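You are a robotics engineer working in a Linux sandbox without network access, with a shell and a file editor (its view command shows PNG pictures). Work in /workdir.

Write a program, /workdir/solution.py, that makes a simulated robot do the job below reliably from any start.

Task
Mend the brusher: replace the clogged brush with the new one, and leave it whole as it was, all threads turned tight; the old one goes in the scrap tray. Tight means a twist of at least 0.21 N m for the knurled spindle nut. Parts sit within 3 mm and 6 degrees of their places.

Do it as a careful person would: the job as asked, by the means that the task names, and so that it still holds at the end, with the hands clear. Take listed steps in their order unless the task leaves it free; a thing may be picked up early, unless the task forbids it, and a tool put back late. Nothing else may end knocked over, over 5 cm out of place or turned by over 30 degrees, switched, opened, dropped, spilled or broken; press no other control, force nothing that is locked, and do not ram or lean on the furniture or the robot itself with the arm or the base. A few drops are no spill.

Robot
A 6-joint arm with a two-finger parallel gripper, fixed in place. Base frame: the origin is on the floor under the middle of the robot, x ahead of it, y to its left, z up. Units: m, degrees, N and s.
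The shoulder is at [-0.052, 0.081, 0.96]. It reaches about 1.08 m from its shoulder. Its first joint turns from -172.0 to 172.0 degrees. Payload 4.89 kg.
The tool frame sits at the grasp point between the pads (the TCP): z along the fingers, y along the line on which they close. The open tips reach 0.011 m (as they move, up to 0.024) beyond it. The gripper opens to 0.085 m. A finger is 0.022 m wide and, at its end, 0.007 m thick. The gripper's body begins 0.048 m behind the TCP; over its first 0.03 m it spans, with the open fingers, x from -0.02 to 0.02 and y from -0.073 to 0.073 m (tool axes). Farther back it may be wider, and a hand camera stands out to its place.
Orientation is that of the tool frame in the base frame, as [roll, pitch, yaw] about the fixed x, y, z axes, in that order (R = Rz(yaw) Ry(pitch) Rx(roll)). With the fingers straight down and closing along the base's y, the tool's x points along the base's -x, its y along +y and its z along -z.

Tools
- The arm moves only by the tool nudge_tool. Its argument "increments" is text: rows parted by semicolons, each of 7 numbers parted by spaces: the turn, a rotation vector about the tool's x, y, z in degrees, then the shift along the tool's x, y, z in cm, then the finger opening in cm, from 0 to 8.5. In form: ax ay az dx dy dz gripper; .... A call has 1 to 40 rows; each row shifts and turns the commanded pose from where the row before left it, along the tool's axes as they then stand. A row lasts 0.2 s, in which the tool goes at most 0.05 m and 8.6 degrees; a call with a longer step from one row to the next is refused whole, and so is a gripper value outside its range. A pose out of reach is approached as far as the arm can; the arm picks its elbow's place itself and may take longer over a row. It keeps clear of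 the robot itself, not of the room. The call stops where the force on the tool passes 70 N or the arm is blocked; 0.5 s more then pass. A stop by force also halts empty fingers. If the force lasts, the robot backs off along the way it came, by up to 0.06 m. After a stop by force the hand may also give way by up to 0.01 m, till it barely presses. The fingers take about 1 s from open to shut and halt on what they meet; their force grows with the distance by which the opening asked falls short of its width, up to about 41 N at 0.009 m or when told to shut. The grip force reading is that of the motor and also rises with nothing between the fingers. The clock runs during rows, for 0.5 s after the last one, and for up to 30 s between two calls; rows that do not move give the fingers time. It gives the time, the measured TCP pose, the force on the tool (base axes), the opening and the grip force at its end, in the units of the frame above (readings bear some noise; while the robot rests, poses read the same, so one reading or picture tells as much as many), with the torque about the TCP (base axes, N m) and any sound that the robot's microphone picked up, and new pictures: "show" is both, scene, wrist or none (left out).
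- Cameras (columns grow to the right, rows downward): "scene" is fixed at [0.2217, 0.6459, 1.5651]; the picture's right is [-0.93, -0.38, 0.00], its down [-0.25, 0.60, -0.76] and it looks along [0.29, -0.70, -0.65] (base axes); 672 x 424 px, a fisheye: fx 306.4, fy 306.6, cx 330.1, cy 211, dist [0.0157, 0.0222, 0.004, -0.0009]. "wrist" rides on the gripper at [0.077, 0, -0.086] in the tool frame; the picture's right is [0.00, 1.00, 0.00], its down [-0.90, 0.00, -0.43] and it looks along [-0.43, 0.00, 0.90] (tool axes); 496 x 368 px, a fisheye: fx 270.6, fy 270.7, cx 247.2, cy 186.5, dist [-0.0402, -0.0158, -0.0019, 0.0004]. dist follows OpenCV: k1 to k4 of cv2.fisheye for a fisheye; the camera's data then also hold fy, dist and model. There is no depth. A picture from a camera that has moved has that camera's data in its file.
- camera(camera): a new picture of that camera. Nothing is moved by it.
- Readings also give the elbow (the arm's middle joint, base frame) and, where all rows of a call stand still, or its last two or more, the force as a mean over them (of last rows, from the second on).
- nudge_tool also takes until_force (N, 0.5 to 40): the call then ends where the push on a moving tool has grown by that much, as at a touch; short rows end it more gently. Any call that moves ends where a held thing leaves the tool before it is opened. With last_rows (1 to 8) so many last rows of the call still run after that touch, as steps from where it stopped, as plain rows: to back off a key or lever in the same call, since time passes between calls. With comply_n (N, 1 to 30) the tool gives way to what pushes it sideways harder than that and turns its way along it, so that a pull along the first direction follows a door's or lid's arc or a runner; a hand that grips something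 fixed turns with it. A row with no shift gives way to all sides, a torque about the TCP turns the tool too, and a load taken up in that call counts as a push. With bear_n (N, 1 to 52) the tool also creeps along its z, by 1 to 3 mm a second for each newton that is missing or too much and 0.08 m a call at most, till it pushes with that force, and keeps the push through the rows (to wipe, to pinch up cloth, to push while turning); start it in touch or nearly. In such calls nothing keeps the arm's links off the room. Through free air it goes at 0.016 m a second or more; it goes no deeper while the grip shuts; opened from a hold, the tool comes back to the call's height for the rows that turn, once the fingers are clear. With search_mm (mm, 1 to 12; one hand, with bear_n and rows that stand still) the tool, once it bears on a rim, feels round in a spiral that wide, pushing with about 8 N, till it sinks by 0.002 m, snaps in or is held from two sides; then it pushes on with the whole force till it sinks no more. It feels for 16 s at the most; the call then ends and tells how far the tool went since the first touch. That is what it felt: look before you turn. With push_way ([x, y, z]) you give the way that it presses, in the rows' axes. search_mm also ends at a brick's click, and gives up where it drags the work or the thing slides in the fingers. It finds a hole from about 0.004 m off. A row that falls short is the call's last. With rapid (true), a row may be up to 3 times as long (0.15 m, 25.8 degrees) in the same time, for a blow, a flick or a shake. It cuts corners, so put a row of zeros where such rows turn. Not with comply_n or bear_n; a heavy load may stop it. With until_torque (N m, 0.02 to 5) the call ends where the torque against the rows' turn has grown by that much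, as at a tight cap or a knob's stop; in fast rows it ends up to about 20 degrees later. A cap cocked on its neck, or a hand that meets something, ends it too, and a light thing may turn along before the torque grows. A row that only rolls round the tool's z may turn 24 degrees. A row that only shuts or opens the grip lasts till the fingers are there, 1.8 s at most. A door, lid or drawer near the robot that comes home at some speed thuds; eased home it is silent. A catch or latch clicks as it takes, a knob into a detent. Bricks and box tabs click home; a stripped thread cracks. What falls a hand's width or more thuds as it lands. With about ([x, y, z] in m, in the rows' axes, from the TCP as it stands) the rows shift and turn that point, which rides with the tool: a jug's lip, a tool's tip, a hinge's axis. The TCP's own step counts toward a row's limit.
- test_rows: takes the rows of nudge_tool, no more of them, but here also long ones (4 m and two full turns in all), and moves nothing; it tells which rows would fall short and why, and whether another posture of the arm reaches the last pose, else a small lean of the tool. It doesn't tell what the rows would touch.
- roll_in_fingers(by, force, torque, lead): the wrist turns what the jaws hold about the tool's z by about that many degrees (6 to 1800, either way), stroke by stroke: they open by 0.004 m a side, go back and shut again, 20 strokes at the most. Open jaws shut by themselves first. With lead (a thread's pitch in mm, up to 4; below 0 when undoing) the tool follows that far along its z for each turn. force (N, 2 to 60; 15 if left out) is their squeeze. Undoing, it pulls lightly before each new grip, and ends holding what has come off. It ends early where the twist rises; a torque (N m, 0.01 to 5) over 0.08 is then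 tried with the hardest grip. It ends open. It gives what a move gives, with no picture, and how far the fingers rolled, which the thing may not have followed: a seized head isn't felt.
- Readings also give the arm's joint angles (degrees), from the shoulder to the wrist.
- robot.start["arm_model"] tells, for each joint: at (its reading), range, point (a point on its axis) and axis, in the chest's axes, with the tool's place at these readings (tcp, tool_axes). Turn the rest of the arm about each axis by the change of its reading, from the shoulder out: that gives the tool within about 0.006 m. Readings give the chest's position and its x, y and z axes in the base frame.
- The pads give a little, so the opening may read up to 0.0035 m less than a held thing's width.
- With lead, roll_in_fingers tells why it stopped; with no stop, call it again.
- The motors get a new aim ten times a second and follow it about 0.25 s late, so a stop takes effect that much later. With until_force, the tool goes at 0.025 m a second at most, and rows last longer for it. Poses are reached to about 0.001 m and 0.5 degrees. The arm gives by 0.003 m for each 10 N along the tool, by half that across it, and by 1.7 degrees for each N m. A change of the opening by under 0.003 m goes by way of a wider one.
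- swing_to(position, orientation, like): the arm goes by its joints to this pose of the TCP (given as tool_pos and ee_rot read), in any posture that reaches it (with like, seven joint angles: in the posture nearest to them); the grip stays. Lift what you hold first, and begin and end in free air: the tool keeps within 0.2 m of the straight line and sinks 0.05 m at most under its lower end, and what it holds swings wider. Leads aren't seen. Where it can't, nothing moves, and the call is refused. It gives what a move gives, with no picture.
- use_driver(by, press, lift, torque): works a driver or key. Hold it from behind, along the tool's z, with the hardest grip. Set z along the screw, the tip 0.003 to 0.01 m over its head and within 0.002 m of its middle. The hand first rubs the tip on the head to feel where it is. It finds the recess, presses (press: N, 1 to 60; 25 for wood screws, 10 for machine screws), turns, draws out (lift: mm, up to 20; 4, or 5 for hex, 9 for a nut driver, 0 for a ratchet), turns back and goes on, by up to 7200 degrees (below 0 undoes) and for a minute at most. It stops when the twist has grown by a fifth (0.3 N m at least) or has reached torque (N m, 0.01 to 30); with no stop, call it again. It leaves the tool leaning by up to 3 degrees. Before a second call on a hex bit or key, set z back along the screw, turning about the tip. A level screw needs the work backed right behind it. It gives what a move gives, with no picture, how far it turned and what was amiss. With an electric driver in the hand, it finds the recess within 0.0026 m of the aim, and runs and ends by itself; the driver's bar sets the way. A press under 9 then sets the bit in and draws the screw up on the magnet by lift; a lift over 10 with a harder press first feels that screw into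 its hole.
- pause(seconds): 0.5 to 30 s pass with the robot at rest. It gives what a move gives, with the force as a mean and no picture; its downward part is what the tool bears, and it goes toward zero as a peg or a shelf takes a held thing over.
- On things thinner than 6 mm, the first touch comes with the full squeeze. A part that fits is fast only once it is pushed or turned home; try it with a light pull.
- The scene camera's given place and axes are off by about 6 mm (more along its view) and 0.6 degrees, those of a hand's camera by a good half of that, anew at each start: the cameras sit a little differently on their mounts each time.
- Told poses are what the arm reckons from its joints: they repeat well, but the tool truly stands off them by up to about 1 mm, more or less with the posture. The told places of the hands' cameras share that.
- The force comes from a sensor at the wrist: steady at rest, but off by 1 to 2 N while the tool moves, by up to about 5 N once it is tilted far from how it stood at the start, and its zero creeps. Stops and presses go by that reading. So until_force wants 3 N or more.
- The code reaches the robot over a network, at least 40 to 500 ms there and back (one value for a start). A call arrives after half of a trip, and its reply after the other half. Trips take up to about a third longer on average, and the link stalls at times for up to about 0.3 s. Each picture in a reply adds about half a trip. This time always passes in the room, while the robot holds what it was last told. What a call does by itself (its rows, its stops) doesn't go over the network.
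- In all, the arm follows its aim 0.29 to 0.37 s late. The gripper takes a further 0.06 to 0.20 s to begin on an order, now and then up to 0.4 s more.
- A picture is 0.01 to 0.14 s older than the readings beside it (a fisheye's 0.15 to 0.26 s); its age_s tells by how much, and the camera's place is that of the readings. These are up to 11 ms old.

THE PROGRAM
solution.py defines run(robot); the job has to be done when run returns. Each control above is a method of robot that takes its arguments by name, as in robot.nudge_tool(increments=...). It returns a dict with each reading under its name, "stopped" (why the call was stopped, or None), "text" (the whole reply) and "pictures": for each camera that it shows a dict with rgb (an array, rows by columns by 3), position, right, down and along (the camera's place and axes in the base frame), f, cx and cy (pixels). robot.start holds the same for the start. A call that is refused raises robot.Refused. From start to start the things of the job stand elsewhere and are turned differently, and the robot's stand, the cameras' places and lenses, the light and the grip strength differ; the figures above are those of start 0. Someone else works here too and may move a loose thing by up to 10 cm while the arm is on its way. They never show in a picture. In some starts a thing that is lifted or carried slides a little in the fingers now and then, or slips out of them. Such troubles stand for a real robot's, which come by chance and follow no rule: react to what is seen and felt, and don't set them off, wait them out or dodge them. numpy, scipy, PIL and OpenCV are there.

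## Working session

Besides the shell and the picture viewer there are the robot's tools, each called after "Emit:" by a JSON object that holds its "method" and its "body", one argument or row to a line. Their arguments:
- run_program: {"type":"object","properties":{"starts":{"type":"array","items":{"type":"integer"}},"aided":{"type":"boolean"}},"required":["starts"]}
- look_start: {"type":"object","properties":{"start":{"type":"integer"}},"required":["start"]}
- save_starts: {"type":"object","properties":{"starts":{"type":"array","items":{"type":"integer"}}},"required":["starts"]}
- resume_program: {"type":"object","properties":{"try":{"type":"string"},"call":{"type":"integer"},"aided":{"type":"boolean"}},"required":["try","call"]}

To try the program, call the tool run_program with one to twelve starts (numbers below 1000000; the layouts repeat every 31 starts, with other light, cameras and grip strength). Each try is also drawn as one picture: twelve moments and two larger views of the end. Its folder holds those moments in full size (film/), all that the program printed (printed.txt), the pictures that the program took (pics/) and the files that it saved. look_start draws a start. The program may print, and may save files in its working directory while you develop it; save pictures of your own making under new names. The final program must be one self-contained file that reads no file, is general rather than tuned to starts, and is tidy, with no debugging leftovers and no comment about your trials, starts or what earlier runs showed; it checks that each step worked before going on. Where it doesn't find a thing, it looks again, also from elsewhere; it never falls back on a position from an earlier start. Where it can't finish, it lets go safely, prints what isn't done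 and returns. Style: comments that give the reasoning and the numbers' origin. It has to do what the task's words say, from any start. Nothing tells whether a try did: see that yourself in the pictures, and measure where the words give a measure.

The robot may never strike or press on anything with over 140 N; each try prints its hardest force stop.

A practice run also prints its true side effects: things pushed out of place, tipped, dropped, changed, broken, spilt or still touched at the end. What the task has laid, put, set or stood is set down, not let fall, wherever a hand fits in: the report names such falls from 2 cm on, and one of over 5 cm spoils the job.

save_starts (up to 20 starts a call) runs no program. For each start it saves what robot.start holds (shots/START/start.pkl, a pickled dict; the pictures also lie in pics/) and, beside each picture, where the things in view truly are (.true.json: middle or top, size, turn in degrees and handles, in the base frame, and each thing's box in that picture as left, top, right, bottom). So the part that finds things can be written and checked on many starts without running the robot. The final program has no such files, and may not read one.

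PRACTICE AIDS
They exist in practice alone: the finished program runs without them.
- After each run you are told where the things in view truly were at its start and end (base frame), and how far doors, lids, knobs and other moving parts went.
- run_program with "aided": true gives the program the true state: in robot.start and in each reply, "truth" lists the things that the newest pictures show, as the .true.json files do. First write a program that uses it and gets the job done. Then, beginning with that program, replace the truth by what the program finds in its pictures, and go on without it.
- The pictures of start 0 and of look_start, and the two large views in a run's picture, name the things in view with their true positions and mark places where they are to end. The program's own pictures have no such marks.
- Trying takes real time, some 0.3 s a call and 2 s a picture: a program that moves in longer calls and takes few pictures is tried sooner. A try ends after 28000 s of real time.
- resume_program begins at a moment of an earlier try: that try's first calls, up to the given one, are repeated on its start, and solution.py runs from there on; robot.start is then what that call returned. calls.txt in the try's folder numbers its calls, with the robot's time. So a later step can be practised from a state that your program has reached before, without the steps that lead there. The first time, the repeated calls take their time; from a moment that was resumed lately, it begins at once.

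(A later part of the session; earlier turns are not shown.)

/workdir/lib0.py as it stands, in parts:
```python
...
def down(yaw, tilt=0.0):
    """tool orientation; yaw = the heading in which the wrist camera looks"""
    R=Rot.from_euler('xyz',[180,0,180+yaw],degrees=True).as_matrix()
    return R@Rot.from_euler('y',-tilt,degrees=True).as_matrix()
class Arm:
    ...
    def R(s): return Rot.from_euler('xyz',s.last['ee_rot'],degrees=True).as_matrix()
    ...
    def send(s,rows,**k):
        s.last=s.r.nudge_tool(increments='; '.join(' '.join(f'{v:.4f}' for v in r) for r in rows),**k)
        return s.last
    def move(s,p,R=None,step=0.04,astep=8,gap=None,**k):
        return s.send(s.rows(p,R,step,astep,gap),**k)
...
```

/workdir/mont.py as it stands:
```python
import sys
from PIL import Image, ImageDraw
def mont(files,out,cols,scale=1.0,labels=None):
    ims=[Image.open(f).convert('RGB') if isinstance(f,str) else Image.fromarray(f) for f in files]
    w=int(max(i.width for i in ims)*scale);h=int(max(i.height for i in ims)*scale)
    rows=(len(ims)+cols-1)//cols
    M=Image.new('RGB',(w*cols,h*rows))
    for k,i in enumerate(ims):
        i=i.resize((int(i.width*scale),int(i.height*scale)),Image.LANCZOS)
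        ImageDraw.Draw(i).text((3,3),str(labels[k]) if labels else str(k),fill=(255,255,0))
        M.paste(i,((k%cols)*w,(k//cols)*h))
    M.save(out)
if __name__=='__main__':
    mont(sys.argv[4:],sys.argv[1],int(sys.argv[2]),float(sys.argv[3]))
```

View /workdir/tmp/a.png

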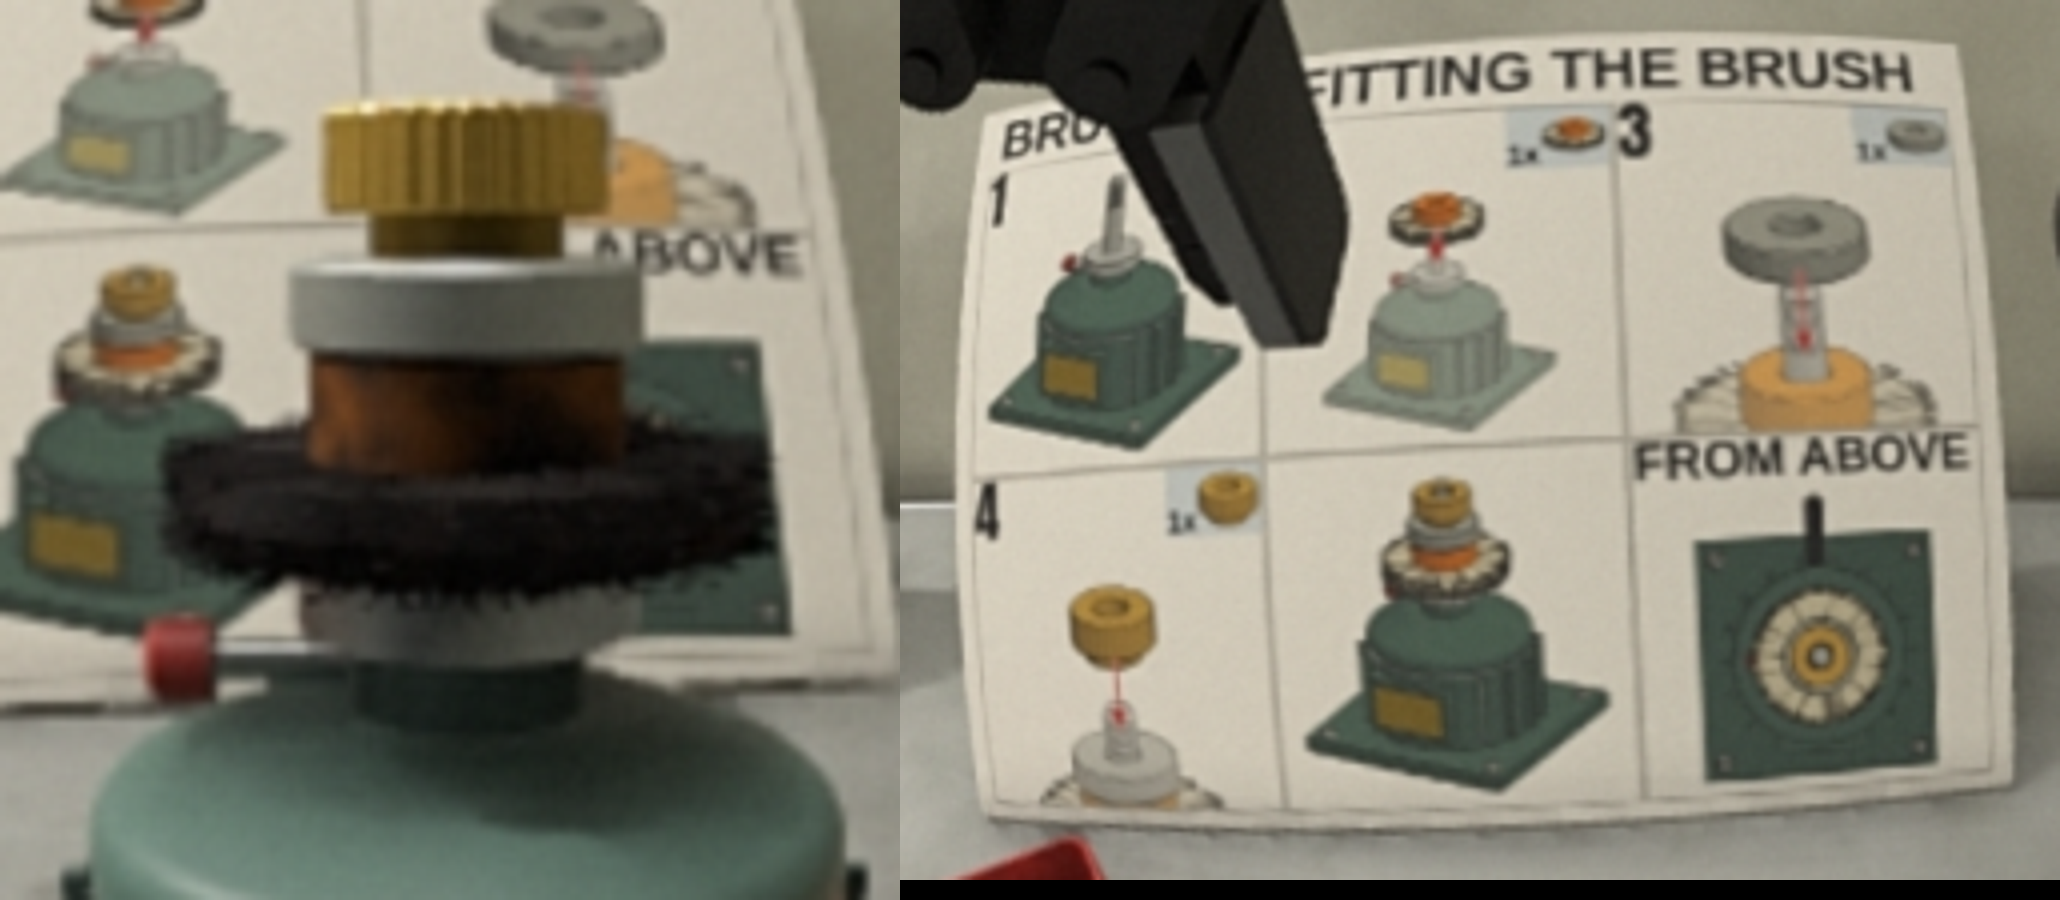

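```bash
cd /workdir; cat >> lib0.py <<'E'
def brief(r):
    return ' | '.join(l for l in r['text'].split('\n') if not l.startswith(('chest','elbow','joint')))
def truth(robot,names=('knurled spindle nut','clamp flange','clogged brush','new brush')):
    r=robot.camera(camera='wrist')
    for t in r['truth']:
        if t['name'] in names: print('    T',t['name'],t['centre'],t['yaw'],t['tilt'])
    return r
Z=np.array([0,0,1.])
E
cat lib0.py > solution.py; cat >> solution.py <<'E'
def run(robot):
    a=Arm(robot)
    B=np.array([0.67,0.458,0])
    a.move(B+0.95*Z,down(45)); print(brief(a.last))
    for i in range(3):
        a.send([[0,0,0,0,0,0,8.5]]); print('zero',brief(a.last))
    for i in range(4):
        a.send([[0,0,0,0.02,0,0,8.5]]); print('dx',brief(a.last))
    for i in range(3):
        a.move(B+0.95*Z,down(45)); print('corr',brief(a.last))
    a.move(B+0.92*Z,down(45),gap=4.5); print(brief(a.last))
    r=truth(robot); print(r.keys(), r['text'])
    a.move(B+0.893*Z,down(45),step=0.005); print(brief(a.last))
    truth(robot)
    a.send([[0,0,0,0,0,0,2.0]]); print(brief(a.last))
    truth(robot)
    for i in range(6):
        r=robot.roll_in_fingers(by=-360,force=40,lead=-1.5); print(brief(r))
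        if i==0: print(r.keys())
        truth(robot)
E
```

```text
(no output)
```

Emit:
{"method": "run_program", "body": {
  "starts": [0],
  "aided": true
}}

```text
start 0: the program ran to its end; ended at 265 s after 29 calls; force stops 0; side effects: none; picture: runs/005_start0/film.png
truly, at the start (base frame, m): new brush middle [0.773, 0.413, 0.752], turned -49.0 degrees; clamp flange middle [0.67, 0.458, 0.861], turned -45.0 degrees; knurled spindle nut middle [0.67, 0.458, 0.874], turned -45.0 degrees; clogged brush middle [0.67, 0.458, 0.844], turned -45.0 degrees; scrap tray top [0.565, 0.684, 0.744], turned -6.0 degrees; blue plug middle [0.246, 0.671, 0.747], turned -45.0 degrees
truly, at the end (base frame, m): new brush middle [0.773, 0.413, 0.752], turned -49.0 degrees; clamp flange middle [0.67, 0.458, 0.861], turned -45.0 degrees; knurled spindle nut middle [0.67, 0.458, 0.885], turned -46.0 degrees; clogged brush middle [0.67, 0.458, 0.844], turned -45.0 degrees; scrap tray top [0.565, 0.684, 0.744], turned -6.0 degrees; scrap tray middle [0.565, 0.684, 0.755], turned -6.0 degrees; leaflet middle [0.827, 0.745, 0.873], turned -39.0 degrees
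 'strokes', 'truth', 'pictures'])
    T new brush [0.773, 0.413, 0.752] -49.0 0
    T clamp flange [0.67, 0.458, 0.861] -45.0 0
    T knurled spindle nut [0.67, 0.458, 0.876] -45.0 0
    T clogged brush [0.67, 0.458, 0.844] -45.0 0
clock: 100.4 | tool_pos: [0.6707, 0.4586, 0.8971] | ee_rot: [179.4, -0.3, -135.3] | force: [-0.1, 0.4, -0.2] | mean force: [-0.47, 0.47, -0.22] | ft_torque: [-0.05, -0.03, -0.01] | finger_gap: 0.0481 | finger_force: 0.1 | fingers rolled: -360.0 | strokes: 4
    T new brush [0.773, 0.413, 0.752] -49.0 0
    T clamp flange [0.67, 0.458, 0.861] -45.0 0
    T knurled spindle nut [0.67, 0.458, 0.878] -46.0 0
    T clogged brush [0.67, 0.458, 0.844] -45.0 0
clock: 140.9 | tool_pos: [0.6708, 0.4585, 0.899] | ee_rot: [179.2, -0.6, -135.2] | force: [-0.4, 0.5, 0.2] | mean force: [-0.51, 0.32, 0.1] | ft_torque: [-0.09, -0.05, 0.01] | finger_gap: 0.0481 | finger_force: 0.0 | fingers rolled: -360.0 | strokes: 4
    T new brush [0.773, 0.413, 0.752] -49.0 0
    T clamp flange [0.67, 0.458, 0.861] -45.0 0
    T knurled spindle nut [0.67, 0.458, 0.88] -46.0 0
    T clogged brush [0.67, 0.458, 0.844] -45.0 0
clock: 182.9 | tool_pos: [0.6708, 0.4587, 0.901] | ee_rot: [179.6, -0.8, -135.4] | force: [-0.5, -0.3, 0.4] | mean force: [-0.61, -0.37, 0.56] | ft_torque: [0.06, -0.05, -0.01] | finger_gap: 0.0481 | finger_force: 0.0 | fingers rolled: -360.0 | strokes: 4
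    T new brush [0.773, 0.413, 0.752] -49.0 0
    T clamp flange [0.67, 0.458, 0.861] -45.0 0
    T knurled spindle nut [0.67, 0.458, 0.881] -46.0 0
    T clogged brush [0.67, 0.458, 0.844] -45.0 0
clock: 223.9 | tool_pos: [0.6706, 0.4588, 0.9035] | ee_rot: [-180.0, -1.1, -135.4] | force: [-0.1, 0.4, -0.1] | mean force: [-0.23, 0.41, -0.15] | ft_torque: [-0.06, 0.0, -0.01] | finger_gap: 0.0481 | finger_force: 0.1 | fingers rolled: -360.0 | strokes: 4
    T new brush [0.773, 0.413, 0.752] -49.0 0
    T clamp flange [0.67, 0.458, 0.861] -45.0 0
    T knurled spindle nut [0.67, 0.458, 0.883] -46.0 0
    T clogged brush [0.67, 0.458, 0.844] -45.0 0
clock: 264.8 | tool_pos: [0.6704, 0.459, 0.9056] | ee_rot: [-179.0, -1.6, -134.9] | force: [-1.3, 0.3, 0.6] | mean force: [-1.22, 0.54, 0.36] | ft_torque: [-0.05, -0.2, -0.01] | finger_gap: 0.0481 | finger_force: 0.0 | fingers rolled: -360.0 | strokes: 4
    T new brush [0.773, 0.413, 0.752] -49.0 0
    T clamp flange [0.67, 0.458, 0.861] -45.0 0
    T knurled spindle nut [0.67, 0.458, 0.885] -46.0 0
    T clogged brush [0.67, 0.458, 0.844] -45.0 0
```

```bash
cd /workdir; head -40 runs/005_start0/printed.txt | cut -c1-400; python3 mont.py tmp/a.png 3 1.3 $(ls runs/005_start0/pics/*wrist.png | tail -n 9)
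```

```text
clock: 3.2 | tool_pos: [0.6707, 0.4579, 0.9499] | ee_rot: [180.0, 0.0, -135.1] | force: [-0.4, 0.1, 0.2] | ft_torque: [-0.04, -0.07, 0.01] | finger_gap: 0.0853 | finger_force: 0.0
zero clock: 4.2 | tool_pos: [0.6702, 0.4582, 0.9503] | ee_rot: [-179.9, 0.2, -135.2] | force: [-1.0, 0.0, -0.1] | mean force: [-0.85, -0.11, -0.05] | ft_torque: [0.01, -0.12, 0.01] | finger_gap: 0.0853 | finger_force: 0.0
zero clock: 5.2 | tool_pos: [0.6702, 0.4582, 0.9503] | ee_rot: [-179.9, 0.2, -135.2] | force: [-0.8, 0.1, -0.2] | mean force: [-0.88, -0.06, -0.14] | ft_torque: [-0.01, -0.1, 0.01] | finger_gap: 0.0853 | finger_force: 0.1
zero clock: 6.3 | tool_pos: [0.6702, 0.4582, 0.9503] | ee_rot: [-179.9, 0.2, -135.2] | force: [-0.7, 0.1, -0.2] | mean force: [-0.9, 0.06, -0.19] | ft_torque: [-0.01, -0.08, 0.01] | finger_gap: 0.0853 | finger_force: 0.0
dx clock: 7.3 | tool_pos: [0.6702, 0.4582, 0.9503] | ee_rot: [-179.9, 0.2, -135.2] | force: [-0.8, 0.1, 0.0] | ft_torque: [-0.02, -0.1, 0.01] | finger_gap: 0.0853 | finger_force: 0.0
dx clock: 8.4 | tool_pos: [0.6702, 0.4582, 0.9503] | ee_rot: [-179.9, 0.2, -135.2] | force: [-0.9, -0.1, -0.2] | ft_torque: [0.02, -0.12, 0.01] | finger_gap: 0.0853 | finger_force: 0.1
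dx clock: 9.4 | tool_pos: [0.6691, 0.4576, 0.9505] | ee_rot: [-179.9, 0.2, -135.2] | force: [-0.5, -0.6, 0.4] | ft_torque: [0.09, -0.08, 0.0] | finger_gap: 0.0853 | finger_force: 0.1
dx clock: 10.4 | tool_pos: [0.6691, 0.4576, 0.9504] | ee_rot: [-179.9, 0.2, -135.2] | force: [-0.4, -0.2, 0.1] | ft_torque: [0.03, -0.06, 0.01] | finger_gap: 0.0853 | finger_force: 0.1
corr clock: 11.5 | tool_pos: [0.6707, 0.4572, 0.95] | ee_rot: [179.9, -0.2, -134.7] | force: [-0.2, -0.4, -0.2] | ft_torque: [0.02, -0.02, 0.03] | finger_gap: 0.0853 | finger_force: 0.1
corr clock: 12.5 | tool_pos: [0.6704, 0.4581, 0.9501] | ee_rot: [180.0, -0.2, -135.3] | force: [-0.3, -0.6, 0.4] | ft_torque: [0.07, -0.04, 0.0] | finger_gap: 0.0853 | finger_force: 0.2
corr clock: 13.6 | tool_pos: [0.6693, 0.4577, 0.9502] | ee_rot: [-179.8, 0.3, -134.7] | force: [0.0, 0.0, 0.5] | ft_torque: [-0.01, -0.01, 0.01] | finger_gap: 0.0853 | finger_force: 0.0
clock: 15.3 | tool_pos: [0.6701, 0.458, 0.9198] | ee_rot: [-180.0, -0.2, -135.3] | force: [-0.3, 0.2, 0.4] | ft_torque: [-0.05, -0.03, 0.01] | finger_gap: 0.0451 | finger_force: 0.0
    T new brush [0.773, 0.413, 0.752] -49.0 0
    T clamp flange [0.67, 0.458, 0.861] -45.0 0
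    T knurled spindle nut [0.67, 0.458, 0.874] -45.0 0
    T clogged brush [0.67, 0.458, 0.844] -45.0 0
dict_keys(['stopped', 'text', 'taken', 'truth', 'pictures']) taken
clock: 17.6 | tool_pos: [0.6698, 0.4588, 0.8926] | ee_rot: [-179.8, 0.2, -134.7] | force: [-0.8, -0.1, 1.2] | ft_torque: [0.01, -0.12, 0.0] | finger_gap: 0.0451 | finger_force: 0.1
    T new brush [0.773, 0.413, 0.752] -49.0 0
    T clamp flange [0.67, 0.458, 0.861] -45.0 0
    T knurled spindle nut [0.67, 0.458, 0.874] -45.0 0
    T clogged brush [0.67, 0.458, 0.844] -45.0 0
clock: 19.6 | tool_pos: [0.6702, 0.4584, 0.8928] | ee_rot: [-179.7, 0.2, -134.8] | force: [2.0, -2.1, 0.5] | mean force: [0.19, -0.99, 0.82] | ft_torque: [-0.01, -0.09, -0.02] | finger_gap: 0.0321 | finger_force: 40.8
    T new brush [0.773, 0.413, 0.752] -49.0 0
    T clamp flange [0.67, 0.458, 0.861] -45.0 0
    T knurled spindle nut [0.67, 0.458, 0.874] -45.0 0
    T clogged brush [0.67, 0.458, 0.844] -45.0 0
clock: 59.6 | tool_pos: [0.6707, 0.4588, 0.8952] | ee_rot: [180.0, 0.1, -135.1] | force: [-0.8, 0.2, -0.1] | mean force: [-0.62, 0.28, -0.21] | ft_torque: [-0.04, -0.11, 0.01] | finger_gap: 0.0481 | finger_force: 0.0 | fingers rolled: -360.0 | strokes: 4
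dict_keys(['stopped', 'text', 'clock', 'tool_pos', 'ee_rot', 'force', 'mean force', 'ft_torque', 'finger_gap', 'finger_force', 'joint angles', 'elbow', 'chest position', 'chest axes', 'fingers rolled', 'strokes', 'truth', 'pictures'])
    T new brush [0.773, 0.413, 0.752] -49.0 0
    T clamp flange [0.67, 0.458, 0.861] -45.0 0
    T knurled spindle nut [0.67, 0.458, 0.876] -45.0 0
    T clogged brush [0.67, 0.458, 0.844] -45.0 0
clock: 100.4 | tool_pos: [0.6707, 0.4586, 0.8971] | ee_rot: [179.4, -0.3, -135.3] | force: [-0.1, 0.4, -0.2] | mean force: [-0.47, 0.47, -0.22] | ft_torque: [-0.05, -0.03, -0.01] | finger_gap: 0.0481 | finger_force: 0.1 | fingers rolled: -360.0 | strokes: 4
    T new brush [0.773, 0.413, 0.752] -49.0 0
    T clamp flange [0.67, 0.458, 0.861] -45.0 0
    T knurled spindle nut [0.67, 0.458, 0.878] -46.0 0
    T clogged brush [0.67, 0.458, 0.844] -45.0 0
clock: 140.9 | tool_pos: [0.6708, 0.4585, 0.899] | ee_rot: [179.2, -0.6, -135.2] | force: [-0.4, 0.5, 0.2] | mean force: [-0.51, 0.32, 0.1] | ft_torque: [-0.09, -0.05, 0.01] | finger_gap: 0.0481 | finger_force: 0.0 | fingers rolled: -360.0 | strokes: 4
    T new brush [0.773, 0.413, 0.752] -49.0 0
```

View /workdir/tmp/a.png

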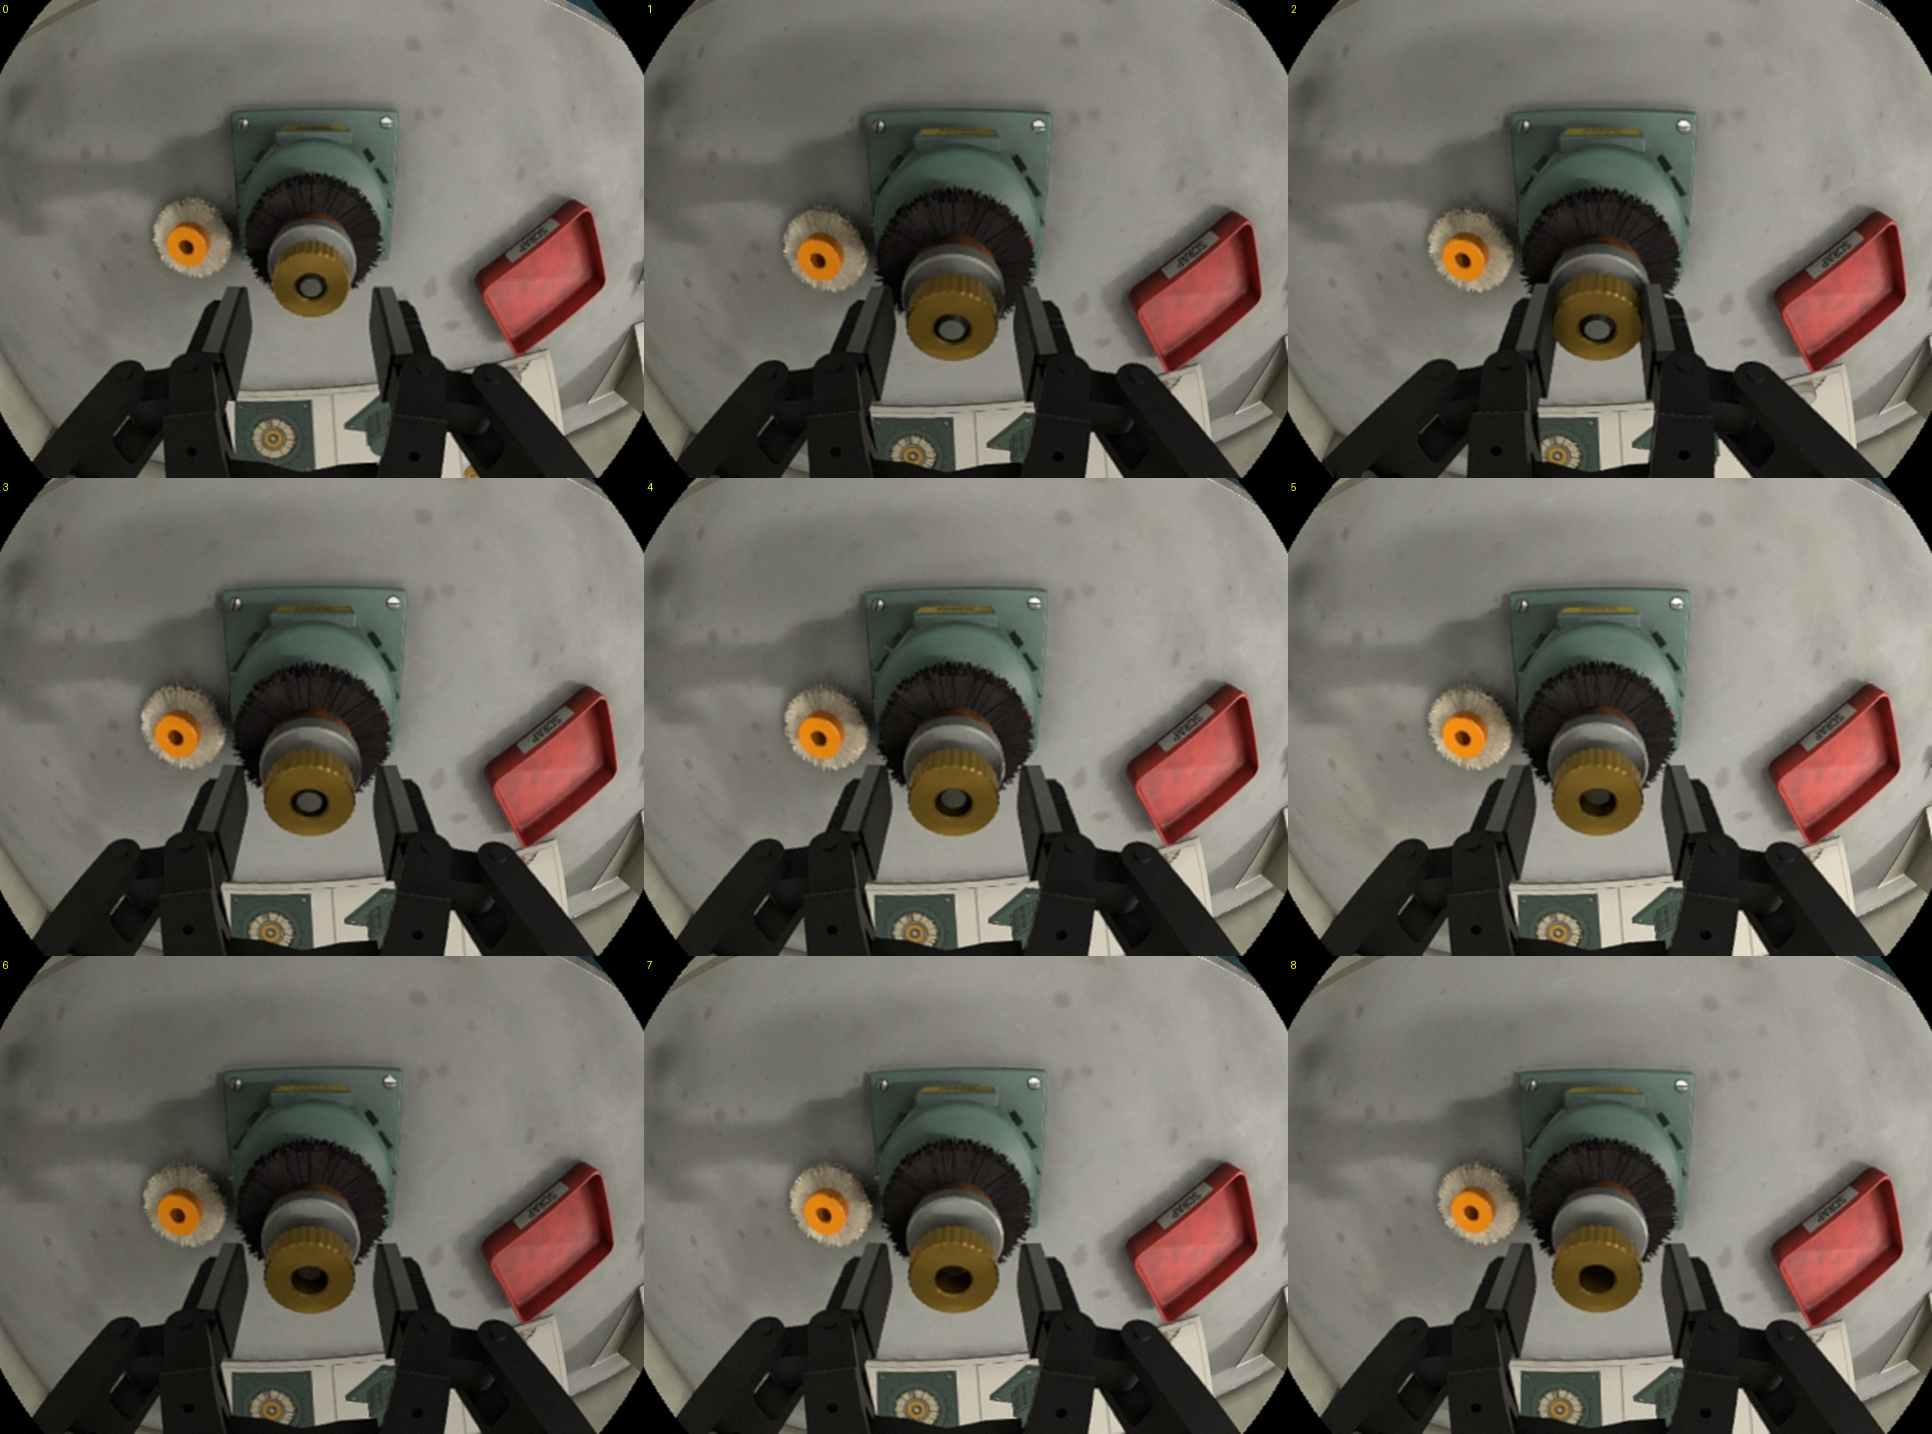

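```bash
cd /workdir; cat lib0.py > solution.py; cat >> solution.py <<'E'
def run(robot):
    a=Arm(robot)
    B=np.array([0.67,0.458,0])
    cp,cR=a.p,a.R
    def go(p,R,tag='',extra=0,**k):
        nonlocal cp,cR
        rows=a.rows(p,R,p0=cp,R0=cR,**k)+[[0]*6+[a.gap]]*extra
        a.send(rows); cp,cR=np.array(p),R
        print(tag,'err',np.round((a.p-cp)*1000,1),np.round(np.degrees(Rot.from_matrix(a.R@cR.T).as_rotvec()),2),a.last['force'],a.last['ft_torque'],a.last['clock'])
    rng=np.random.default_rng(0)
    go(B+0.97*Z,down(45),'first')
    for i in range(10):
        go(B+0.97*Z+rng.uniform(-.02,.02,3),down(45),'big')
        go(cp,cR,'  still')
    for i in range(8):
        go(cp+rng.uniform(-.001,.001,3),down(45),'small',extra=2)
    for i in range(10):
        go(cp+[0.0003,0,0],down(45),'creep',extra=2)
    for i in range(10):
        go(cp-0.002*Z,down(45),'down',extra=2)
    for y in (0,-60,-120,-60,0,45,90,150,190):
        go(B+0.95*Z,down(y),f'yaw {y}',extra=2); print(a.last['joint angles'])
E
```

```text
(no output)
```

Emit:
{"method": "run_program", "body": {
  "starts": [0],
  "aided": true
}}

```text
start 0: the program ran to its end; ended at 89 s after 58 calls; force stops 0; side effects: none; picture: runs/006_start0/film.png
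truly, at the start (base frame, m): new brush middle [0.773, 0.413, 0.752], turned -49.0 degrees; clamp flange middle [0.67, 0.458, 0.861], turned -45.0 degrees; knurled spindle nut middle [0.67, 0.458, 0.874], turned -45.0 degrees; clogged brush middle [0.67, 0.458, 0.844], turned -45.0 degrees; scrap tray top [0.565, 0.684, 0.744], turned -6.0 degrees; blue plug middle [0.246, 0.671, 0.747], turned -45.0 degrees
truly, at the end (base frame, m): new brush middle [0.773, 0.413, 0.752], turned -49.0 degrees; clamp flange middle [0.67, 0.458, 0.861], turned -45.0 degrees; knurled spindle nut middle [0.67, 0.458, 0.874], turned -45.0 degrees; clogged brush middle [0.67, 0.458, 0.844], turned -45.0 degrees; scrap tray top [0.565, 0.684, 0.744], turned -6.0 degrees; scrap tray middle [0.565, 0.684, 0.755], turned -6.0 degrees; leaflet middle [0.827, 0.745, 0.873], turned -39.0 degrees
 -0.6  0.6] [ 0.07 -0.07  0.  ] [-0.4, -0.1, 0.1] [0.0, -0.05, 0.01] 45.0
creep err [ 0.3 -0.2  0.6] [ 0.07 -0.07  0.  ] [-0.6, -0.4, 0.3] [0.04, -0.09, 0.0] 46.5
creep err [ 0.  -0.2  0.6] [ 0.07 -0.07  0.  ] [-0.6, -0.4, 0.2] [0.04, -0.08, 0.0] 47.9
creep err [-0.3 -0.2  0.6] [ 0.07 -0.07  0.  ] [-0.7, -0.8, 0.4] [0.1, -0.1, 0.01] 49.4
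creep err [-0.6 -0.2  0.6] [ 0.07 -0.07  0.  ] [-0.8, -0.7, 0.5] [0.09, -0.1, 0.01] 50.8
down err [-0.7 -0.2  0.9] [ 0.07 -0.07  0.  ] [-0.4, -0.1, 0.4] [0.0, -0.05, 0.03] 52.3
down err [-0.7 -0.2  0.6] [ 0.07 -0.07  0.  ] [-0.7, -0.8, 0.2] [0.12, -0.1, 0.02] 53.8
down err [-0.5 -0.2  0.7] [ 0.07 -0.07  0.  ] [-0.6, -0.6, 0.5] [0.08, -0.08, 0.02] 55.2
down err [-0.5 -0.2  0.8] [ 0.07 -0.07  0.  ] [-0.6, -0.8, 0.3] [0.12, -0.08, 0.03] 56.6
down err [0.4 0.3 0.4] [ 0.07 -0.07  0.  ] [-1.0, 0.3, -0.4] [-0.04, -0.15, 0.02] 58.1
down err [-0.6 -0.3  0.8] [ 0.07 -0.07  0.  ] [-0.6, 0.2, -0.1] [-0.04, -0.08, 0.01] 59.5
down err [0.3 0.1 0.8] [ 0.07 -0.07  0.  ] [-0.5, -0.7, -0.2] [0.09, -0.07, 0.02] 61.0
down err [ 0.3 -0.   0.8] [ 0.07 -0.07  0.  ] [0.1, -0.3, 0.2] [0.02, 0.03, 0.02] 62.4
down err [0.3 0.3 0.7] [ 0.07 -0.07  0.  ] [-0.3, -0.3, 0.2] [0.03, -0.05, 0.0] 63.9
down err [-0.5 -0.2  0.9] [ 0.07 -0.07  0.  ] [0.2, -0.3, -0.3] [0.03, 0.03, 0.0] 65.3
yaw 0 err [-0.4 -0.6  0.4] [ 0.1 -0.2  0. ] [1.1, 0.5, -0.2] [-0.07, 0.14, 0.01] 67.7
[26.8, 39.4, 0.0, 64.9, 104.4, 90.0, 26.8]
yaw -60 err [-0.3 -0.6  0.2] [-0.09 -0.05  0.1 ] [0.4, 0.0, 0.5] [0.0, 0.07, 0.0] 70.6
[26.8, 39.5, 0.0, 64.7, 104.2, 90.1, 86.7]
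yaw -120 err [-0.3 -0.6  0.3] [-0.04  0.14 -0.1 ] [-0.1, -1.1, -0.3] [0.17, -0.01, 0.0] 73.4
[26.8, 39.5, 0.0, 64.5, 104.0, 90.0, 146.8]
yaw -60 err [-0.4 -0.6  0.2] [-0.09 -0.05  0.  ] [0.2, 0.1, 0.1] [0.01, 0.04, 0.0] 76.2
[26.8, 39.5, 0.0, 64.7, 104.2, 90.1, 86.8]
yaw 0 err [-0.4 -0.6  0.2] [ 0.1 -0.2  0.1] [0.0, -0.4, 0.8] [0.04, -0.01, 0.0] 79.1
[26.8, 39.3, 0.0, 64.9, 104.5, 90.1, 26.6]
yaw 45 err [-0.5 -0.5  0.2] [ 0.14 -0.14  0.  ] [-0.1, 0.1, -0.5] [-0.03, -0.01, 0.01] 81.5
[26.7, 39.3, 0.0, 65.0, 104.5, 89.9, -18.3]
yaw 90 err [ 0.  -0.1  0.2] [ 0.  -0.1  0.2] [-0.3, 0.2, 0.3] [-0.02, -0.03, 0.0] 84.0
[26.8, 39.5, 0.0, 64.7, 104.3, 90.0, -63.4]
yaw 150 err [ 0.  -0.1  0.1] [ 0.09 -0.05 -0.1 ] [-0.9, -0.3, 0.0] [0.05, -0.13, -0.01] 87.0
[26.8, 39.5, 0.0, 64.6, 104.2, 90.0, -123.1]
yaw 190 err [-0.1  0.  -0.1] [ 0.   0.  -0.2] [-0.2, -0.3, 0.0] [0.04, -0.01, 0.01] 89.4
[26.8, 39.5, 0.0, 64.6, 104.2, 90.0, -163.1]
```

```bash
cd /workdir; cat runs/006_start0/printed.txt | head -40
```

```text
first err [0.3 0.2 1.2] [ 0.14 -0.14  0.  ] [-0.6, 0.1, 0.3] [-0.01, -0.06, 0.0] 3.4
big err [ 0.1 -0.5  1.1] [ 0.14 -0.    0.  ] [-0.1, 0.4, -0.1] [-0.07, 0.01, 0.01] 4.4
  still err [-0.1 -0.3  1.2] [ 0.07 -0.07  0.  ] [-0.4, 0.4, -0.3] [-0.08, -0.04, 0.0] 5.5
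big err [ 0.1 -0.3  0.8] [ 0.07 -0.21 -0.  ] [0.0, -0.1, -0.1] [0.03, 0.0, 0.01] 6.7
  still err [ 0.1 -0.3  0.9] [ 0.07 -0.07  0.  ] [0.1, -0.5, 0.4] [0.09, 0.01, 0.0] 7.8
big err [ 0.4 -0.1  0.7] [ 0.14 -0.    0.  ] [-0.2, -0.7, 0.8] [0.09, -0.03, 0.01] 8.8
  still err [-0.1  0.   0.4] [ 0.07 -0.07 -0.1 ] [0.1, -0.5, 0.8] [0.08, 0.02, 0.0] 9.8
big err [ 0.2 -0.2  0.4] [ 0.07 -0.07  0.  ] [-0.9, -0.9, 0.0] [0.11, -0.13, 0.01] 10.9
  still err [ 0.1 -0.3  0.6] [ 0.07 -0.07  0.  ] [-0.6, -0.7, 0.0] [0.09, -0.08, 0.02] 11.9
big err [ 0.2 -0.3  0.9] [ 0.21 -0.07  0.  ] [0.1, -0.7, 0.6] [0.09, 0.05, 0.0] 13.2
  still err [ 0.2 -0.1  0.8] [ 0.07 -0.07 -0.1 ] [0.0, -0.1, 0.3] [0.01, 0.01, 0.0] 14.2
big err [ 0.2 -0.5  0.7] [-0.   -0.14 -0.  ] [-0.6, 0.4, -0.1] [-0.05, -0.08, 0.0] 15.5
  still err [ 0.2 -0.5  0.6] [ 0.07 -0.07  0.  ] [0.0, 0.1, 0.4] [0.0, 0.0, -0.01] 16.5
big err [-0.2 -0.2  0.8] [ 0.14 -0.    0.  ] [-0.7, 0.2, 0.9] [-0.05, -0.1, 0.0] 17.6
  still err [-0.3 -0.2  0.8] [ 0.07 -0.07  0.  ] [-0.5, 0.0, 0.8] [-0.02, -0.08, -0.01] 18.6
big err [ 0.  -0.3  0.3] [ 0.07 -0.07 -0.1 ] [-0.4, -0.2, 0.6] [0.02, -0.07, -0.02] 19.7
  still err [ 0.1 -0.2  0.2] [ 0.07 -0.07 -0.1 ] [-0.3, -0.6, 0.5] [0.07, -0.05, -0.01] 20.7
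big err [-0.4 -0.2  0. ] [ 0.14 -0.    0.  ] [-0.5, 0.0, 0.4] [-0.01, -0.05, 0.01] 21.7
  still err [-0.4 -0.   0. ] [ 0.07 -0.07  0.  ] [-0.5, -0.1, 0.5] [0.01, -0.04, 0.0] 22.8
big err [-0.2 -0.5  0.8] [-0. -0.  0.] [0.0, 0.1, 0.1] [-0.01, -0.01, 0.0] 23.8
  still err [-0.2 -0.6  1. ] [ 0.07 -0.07  0.  ] [0.0, 0.3, 0.4] [-0.05, 0.0, -0.01] 24.9
small err [0.2 0.1 0.5] [ 0.07 -0.07  0.  ] [-0.6, -0.6, 0.2] [0.08, -0.06, -0.01] 26.3
small err [-0.3  0.   1. ] [ 0.07 -0.07  0.  ] [-0.5, -0.8, 0.4] [0.11, -0.06, -0.01] 27.7
small err [-0.2 -0.7  0.1] [ 0.07 -0.07  0.  ] [-0.4, -0.9, 0.3] [0.11, -0.05, 0.0] 29.2
small err [-0.  -0.3  0.6] [ 0.07 -0.07  0.  ] [0.0, -0.4, 0.4] [0.05, 0.0, 0.0] 30.6
small err [-0.2  0.1  0.8] [ 0.07 -0.07  0.  ] [0.2, -0.6, 0.4] [0.08, 0.02, 0.01] 32.1
small err [ 0.3 -0.   0.6] [ 0.07 -0.07  0.  ] [0.0, -0.2, 0.6] [0.02, 0.01, -0.01] 33.5
small err [ 0.2 -0.3  0.6] [ 0.07 -0.07  0.  ] [0.2, -0.1, 0.4] [0.01, 0.03, 0.0] 34.9
small err [0.1 0.1 0.7] [ 0.07 -0.07  0.  ] [-0.1, -0.5, 0.0] [0.06, 0.0, 0.0] 36.4
creep err [-0.2 -0.   0.8] [ 0.07 -0.07  0.  ] [-0.1, -0.6, -0.2] [0.08, 0.0, 0.0] 37.8
creep err [-0.5 -0.   0.8] [ 0.07 -0.07  0.  ] [0.0, -0.5, 0.0] [0.06, 0.0, 0.01] 39.3
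creep err [0.3 0.5 0.5] [ 0.07 -0.07  0.  ] [-0.3, 0.1, -0.2] [-0.02, -0.03, 0.02] 40.7
creep err [0.  0.5 0.5] [ 0.07 -0.07  0.  ] [-0.3, 0.1, -0.1] [-0.03, -0.03, 0.01] 42.1
creep err [ 0.1 -0.6  0.6] [ 0.07 -0.07  0.  ] [-0.4, 0.3, -0.2] [-0.05, -0.04, 0.01] 43.6
creep err [-0.2 -0.6  0.6] [ 0.07 -0.07  0.  ] [-0.4, -0.1, 0.1] [0.0, -0.05, 0.01] 45.0
creep err [ 0.3 -0.2  0.6] [ 0.07 -0.07  0.  ] [-0.6, -0.4, 0.3] [0.04, -0.09, 0.0] 46.5
creep err [ 0.  -0.2  0.6] [ 0.07 -0.07  0.  ] [-0.6, -0.4, 0.2] [0.04, -0.08, 0.0] 47.9
creep err [-0.3 -0.2  0.6] [ 0.07 -0.07  0.  ] [-0.7, -0.8, 0.4] [0.1, -0.1, 0.01] 49.4
creep err [-0.6 -0.2  0.6] [ 0.07 -0.07  0.  ] [-0.8, -0.7, 0.5] [0.09, -0.1, 0.01] 50.8
down err [-0.7 -0.2  0.9] [ 0.07 -0.07  0.  ] [-0.4, -0.1, 0.4] [0.0, -0.05, 0.03] 52.3
```

```bash
cd /workdir; cat >> lib0.py <<'E'
class Arm2(Arm):
    def __init__(s,robot):
        super().__init__(robot); s.cp,s.cR=s.p,s.R
    def go(s,p,R=None,extra=0,step=0.04,astep=8,gap=None,**k):
        R=s.cR if R is None else R
        rows=s.rows(p,R,step,astep,gap,p0=s.cp,R0=s.cR)+[[0]*6+[s.gap]]*extra
        s.send(rows,**k); s.cp,s.cR=np.array(p,float),R
        if s.last['stopped']: s.cp,s.cR=s.p,s.R
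        return s.last
    def roll(s,deg,dz=0,per=24,extra=0,**k):
        n=int(np.ceil(abs(deg)/per))
        s.send([[0,0,deg/n,0,0,dz*100/n,s.gap]]*n+[[0]*6+[s.gap]]*extra,**k)
        s.cp=s.cp+s.cR[:,2]*dz; s.cR=s.cR@Rot.from_euler('z',deg,degrees=True).as_matrix()
        if s.last['stopped']: s.cp,s.cR=s.p,s.R
        return s.last
    def grip(s,g):
        s.gap=g; return s.send([[0]*6+[g]])
    def show(s,tag=''):
        r=s.last
        print(f"{tag:10s} t={r['clock']} p={r['tool_pos']} err",np.round((s.p-s.cp)*1000,1),np.round(np.degrees(Rot.from_matrix(s.R@s.cR.T).as_rotvec()),1),'F',r['force'],'T',r['ft_torque'],'gap',r['finger_gap'],r['finger_force'],'j6',r['joint angles'][-1],r['stopped'] or '',[ (k,r[k]) for k in r if k not in ('stopped','text','clock','tool_pos','ee_rot','force','ft_torque','finger_gap','finger_force','joint angles','elbow','chest position','chest axes','truth','pictures','mean force',"joints allow a turn about the tool's z of")] or '')
E
cat lib0.py > solution.py; cat >> solution.py <<'E'
def run(robot):
    a=Arm2(robot)
    B=np.array([0.67,0.458,0])
    a.go(B+0.95*Z,down(45),gap=4.5)
    a.roll(168); a.show()
    a.go(B+0.892*Z,step=0.01); a.show()
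    a.grip(2.0); a.show('grip')
    for i in range(12):
        a.roll(-1,extra=1); a.show('slow')
    for i in range(6):
        a.roll(-3,extra=1); a.show('slow')
    first=True
    for i in range(14):
        d=270 if first else 300
        first=False
        a.roll(-d,-1.75e-3*d/360); a.show('undo')
        f0=a.last['force'][2]
        a.go(a.cp+0.002*Z,extra=2); a.show(' pull')
        truth(robot,['knurled spindle nut'])
        if a.last['force'][2]>-2.5: break
        a.go(a.cp-0.002*Z)
        a.grip(4.2); a.show(' open')
        a.roll(300); a.show(' back')
        a.grip(2.0); a.show(' grip')
    a.go(a.cp+0.02*Z,step=0.005); a.show('up')
    truth(robot)
E
```

```text
(no output)
```

Emit:
{"method": "run_program", "body": {
  "starts": [0],
  "aided": true
}}

```text
start 0: the program ran to its end; ended at 51 s after 34 calls; force stops 0; side effects: bm nut is still touched; picture: runs/007_start0/film.png
truly, at the start (base frame, m): new brush middle [0.773, 0.413, 0.752], turned -49.0 degrees; clamp flange middle [0.67, 0.458, 0.861], turned -45.0 degrees; knurled spindle nut middle [0.67, 0.458, 0.874], turned -45.0 degrees; clogged brush middle [0.67, 0.458, 0.844], turned -45.0 degrees; scrap tray top [0.565, 0.684, 0.744], turned -6.0 degrees; blue plug middle [0.246, 0.671, 0.747], turned -45.0 degrees
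truly, at the end (base frame, m): new brush middle [0.773, 0.413, 0.752], turned -49.0 degrees; clamp flange middle [0.67, 0.458, 0.861], turned -45.0 degrees; knurled spindle nut middle [0.67, 0.458, 0.877], turned -167.0 degrees; clogged brush middle [0.67, 0.458, 0.844], turned -45.0 degrees; scrap tray top [0.565, 0.684, 0.744], turned -6.0 degrees; scrap tray middle [0.565, 0.684, 0.755], turned -6.0 degrees; leaflet middle [0.827, 0.745, 0.873], turned -39.0 degrees
 -0.3] F [0.7, 1.1, 0.3] T [-0.18, 0.03, -0.01] gap 0.0313 39.3 j6 138.0  
slow       t=25.3 p=[0.67, 0.4576, 0.8924] err [ 0.  -0.4  0.4] [ 0.1 -0.  -0.2] F [-0.6, 0.4, 0.6] T [-0.06, -0.09, 0.01] gap 0.0308 38.9 j6 134.9  
slow       t=26.5 p=[0.6701, 0.4576, 0.8924] err [ 0.1 -0.4  0.4] [ 0.1 -0.1  0.1] F [-0.7, -0.7, 0.4] T [0.07, -0.1, -0.04] gap 0.0308 39.0 j6 131.7  
slow       t=27.8 p=[0.6701, 0.4576, 0.8924] err [ 0.1 -0.4  0.4] [ 0.1 -0.1 -0.2] F [0.2, -0.7, 0.8] T [0.06, -0.02, -0.02] gap 0.0308 38.9 j6 128.9  
slow       t=29.0 p=[0.6702, 0.4575, 0.8924] err [ 0.2 -0.5  0.4] [ 0.1 -0.1 -0.1] F [0.4, -0.1, 0.7] T [-0.01, 0.05, -0.03] gap 0.0308 38.7 j6 125.9  
slow       t=30.2 p=[0.6702, 0.4575, 0.8925] err [ 0.2 -0.5  0.5] [ 0.1 -0.1 -0. ] F [0.5, -0.3, 0.1] T [-0.04, -0.1, 0.0] gap 0.0308 38.7 j6 122.7  
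slow       t=31.5 p=[0.6703, 0.4575, 0.8925] err [ 0.3 -0.5  0.5] [ 0.1 -0.1 -0. ] F [-1.0, 0.0, 0.4] T [0.0, -0.18, 0.02] gap 0.0308 38.7 j6 119.7  
undo       t=34.7 p=[0.6696, 0.4585, 0.8937] err [-0.4  0.5  0.4] [0.2 0.1 0.1] F [-0.9, 2.5, -0.2] T [-0.04, 0.02, -0.02] gap 0.0308 38.6 j6 -150.4  
 pull      t=36.1 p=[0.6696, 0.4585, 0.8937] err [-0.4  0.5 -1.6] [0.2 0.1 0.2] F [0.2, 3.3, -3.9] T [0.02, -0.01, 0.01] gap 0.0308 38.9 j6 -150.4  
    T knurled spindle nut [0.67, 0.458, 0.876] -107.0 0
 open      t=39.1 p=[0.6701, 0.4576, 0.8939] err [ 0.1 -0.4  0.6] [ 0.1 -0.   0.1] F [-0.3, 0.3, 0.0] T [-0.04, -0.06, 0.02] gap 0.0416 0.0 j6 -150.3  
 back      t=42.6 p=[0.6702, 0.4577, 0.8941] err [ 0.2 -0.3  0.8] [-0.1 -0.1 -0.4] F [-0.1, 0.2, 0.2] T [-0.03, 0.0, -0.01] gap 0.0416 0.2 j6 150.2  
 grip      t=44.0 p=[0.67, 0.4577, 0.8942] err [ 0.  -0.3  0.9] [-0.  -0.  -0.2] F [-1.2, 0.3, 0.0] T [-0.01, -0.03, -0.03] gap 0.0321 40.5 j6 150.0  
undo       t=47.5 p=[0.6695, 0.4589, 0.8953] err [-0.5  0.9  0.5] [0.1 0.1 0.1] F [-1.4, 1.4, 2.6] T [0.02, 0.02, -0.03] gap 0.0321 40.9 j6 -150.3  
 pull      t=48.9 p=[0.6695, 0.4588, 0.8954] err [-0.5  0.8 -1.4] [0.1 0.1 0.1] F [-0.4, 3.0, -1.3] T [0.06, -0.02, 0.01] gap 0.0321 40.7 j6 -150.3  
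    T knurled spindle nut [0.67, 0.458, 0.877] -167.0 0
up         t=51.1 p=[0.6696, 0.4589, 0.8955] err [ -0.4   0.9 -21.3] [-0.1  0.6  0.1] F [8.1, 7.7, -38.6] T [0.17, -0.23, 0.02] gap 0.0321 41.2 j6 -150.4  
    T new brush [0.773, 0.413, 0.752] -49.0 0
    T clamp flange [0.67, 0.458, 0.861] -45.0 0
    T knurled spindle nut [0.67, 0.458, 0.877] -167.0 0
    T clogged brush [0.67, 0.458, 0.844] -45.0 0
```

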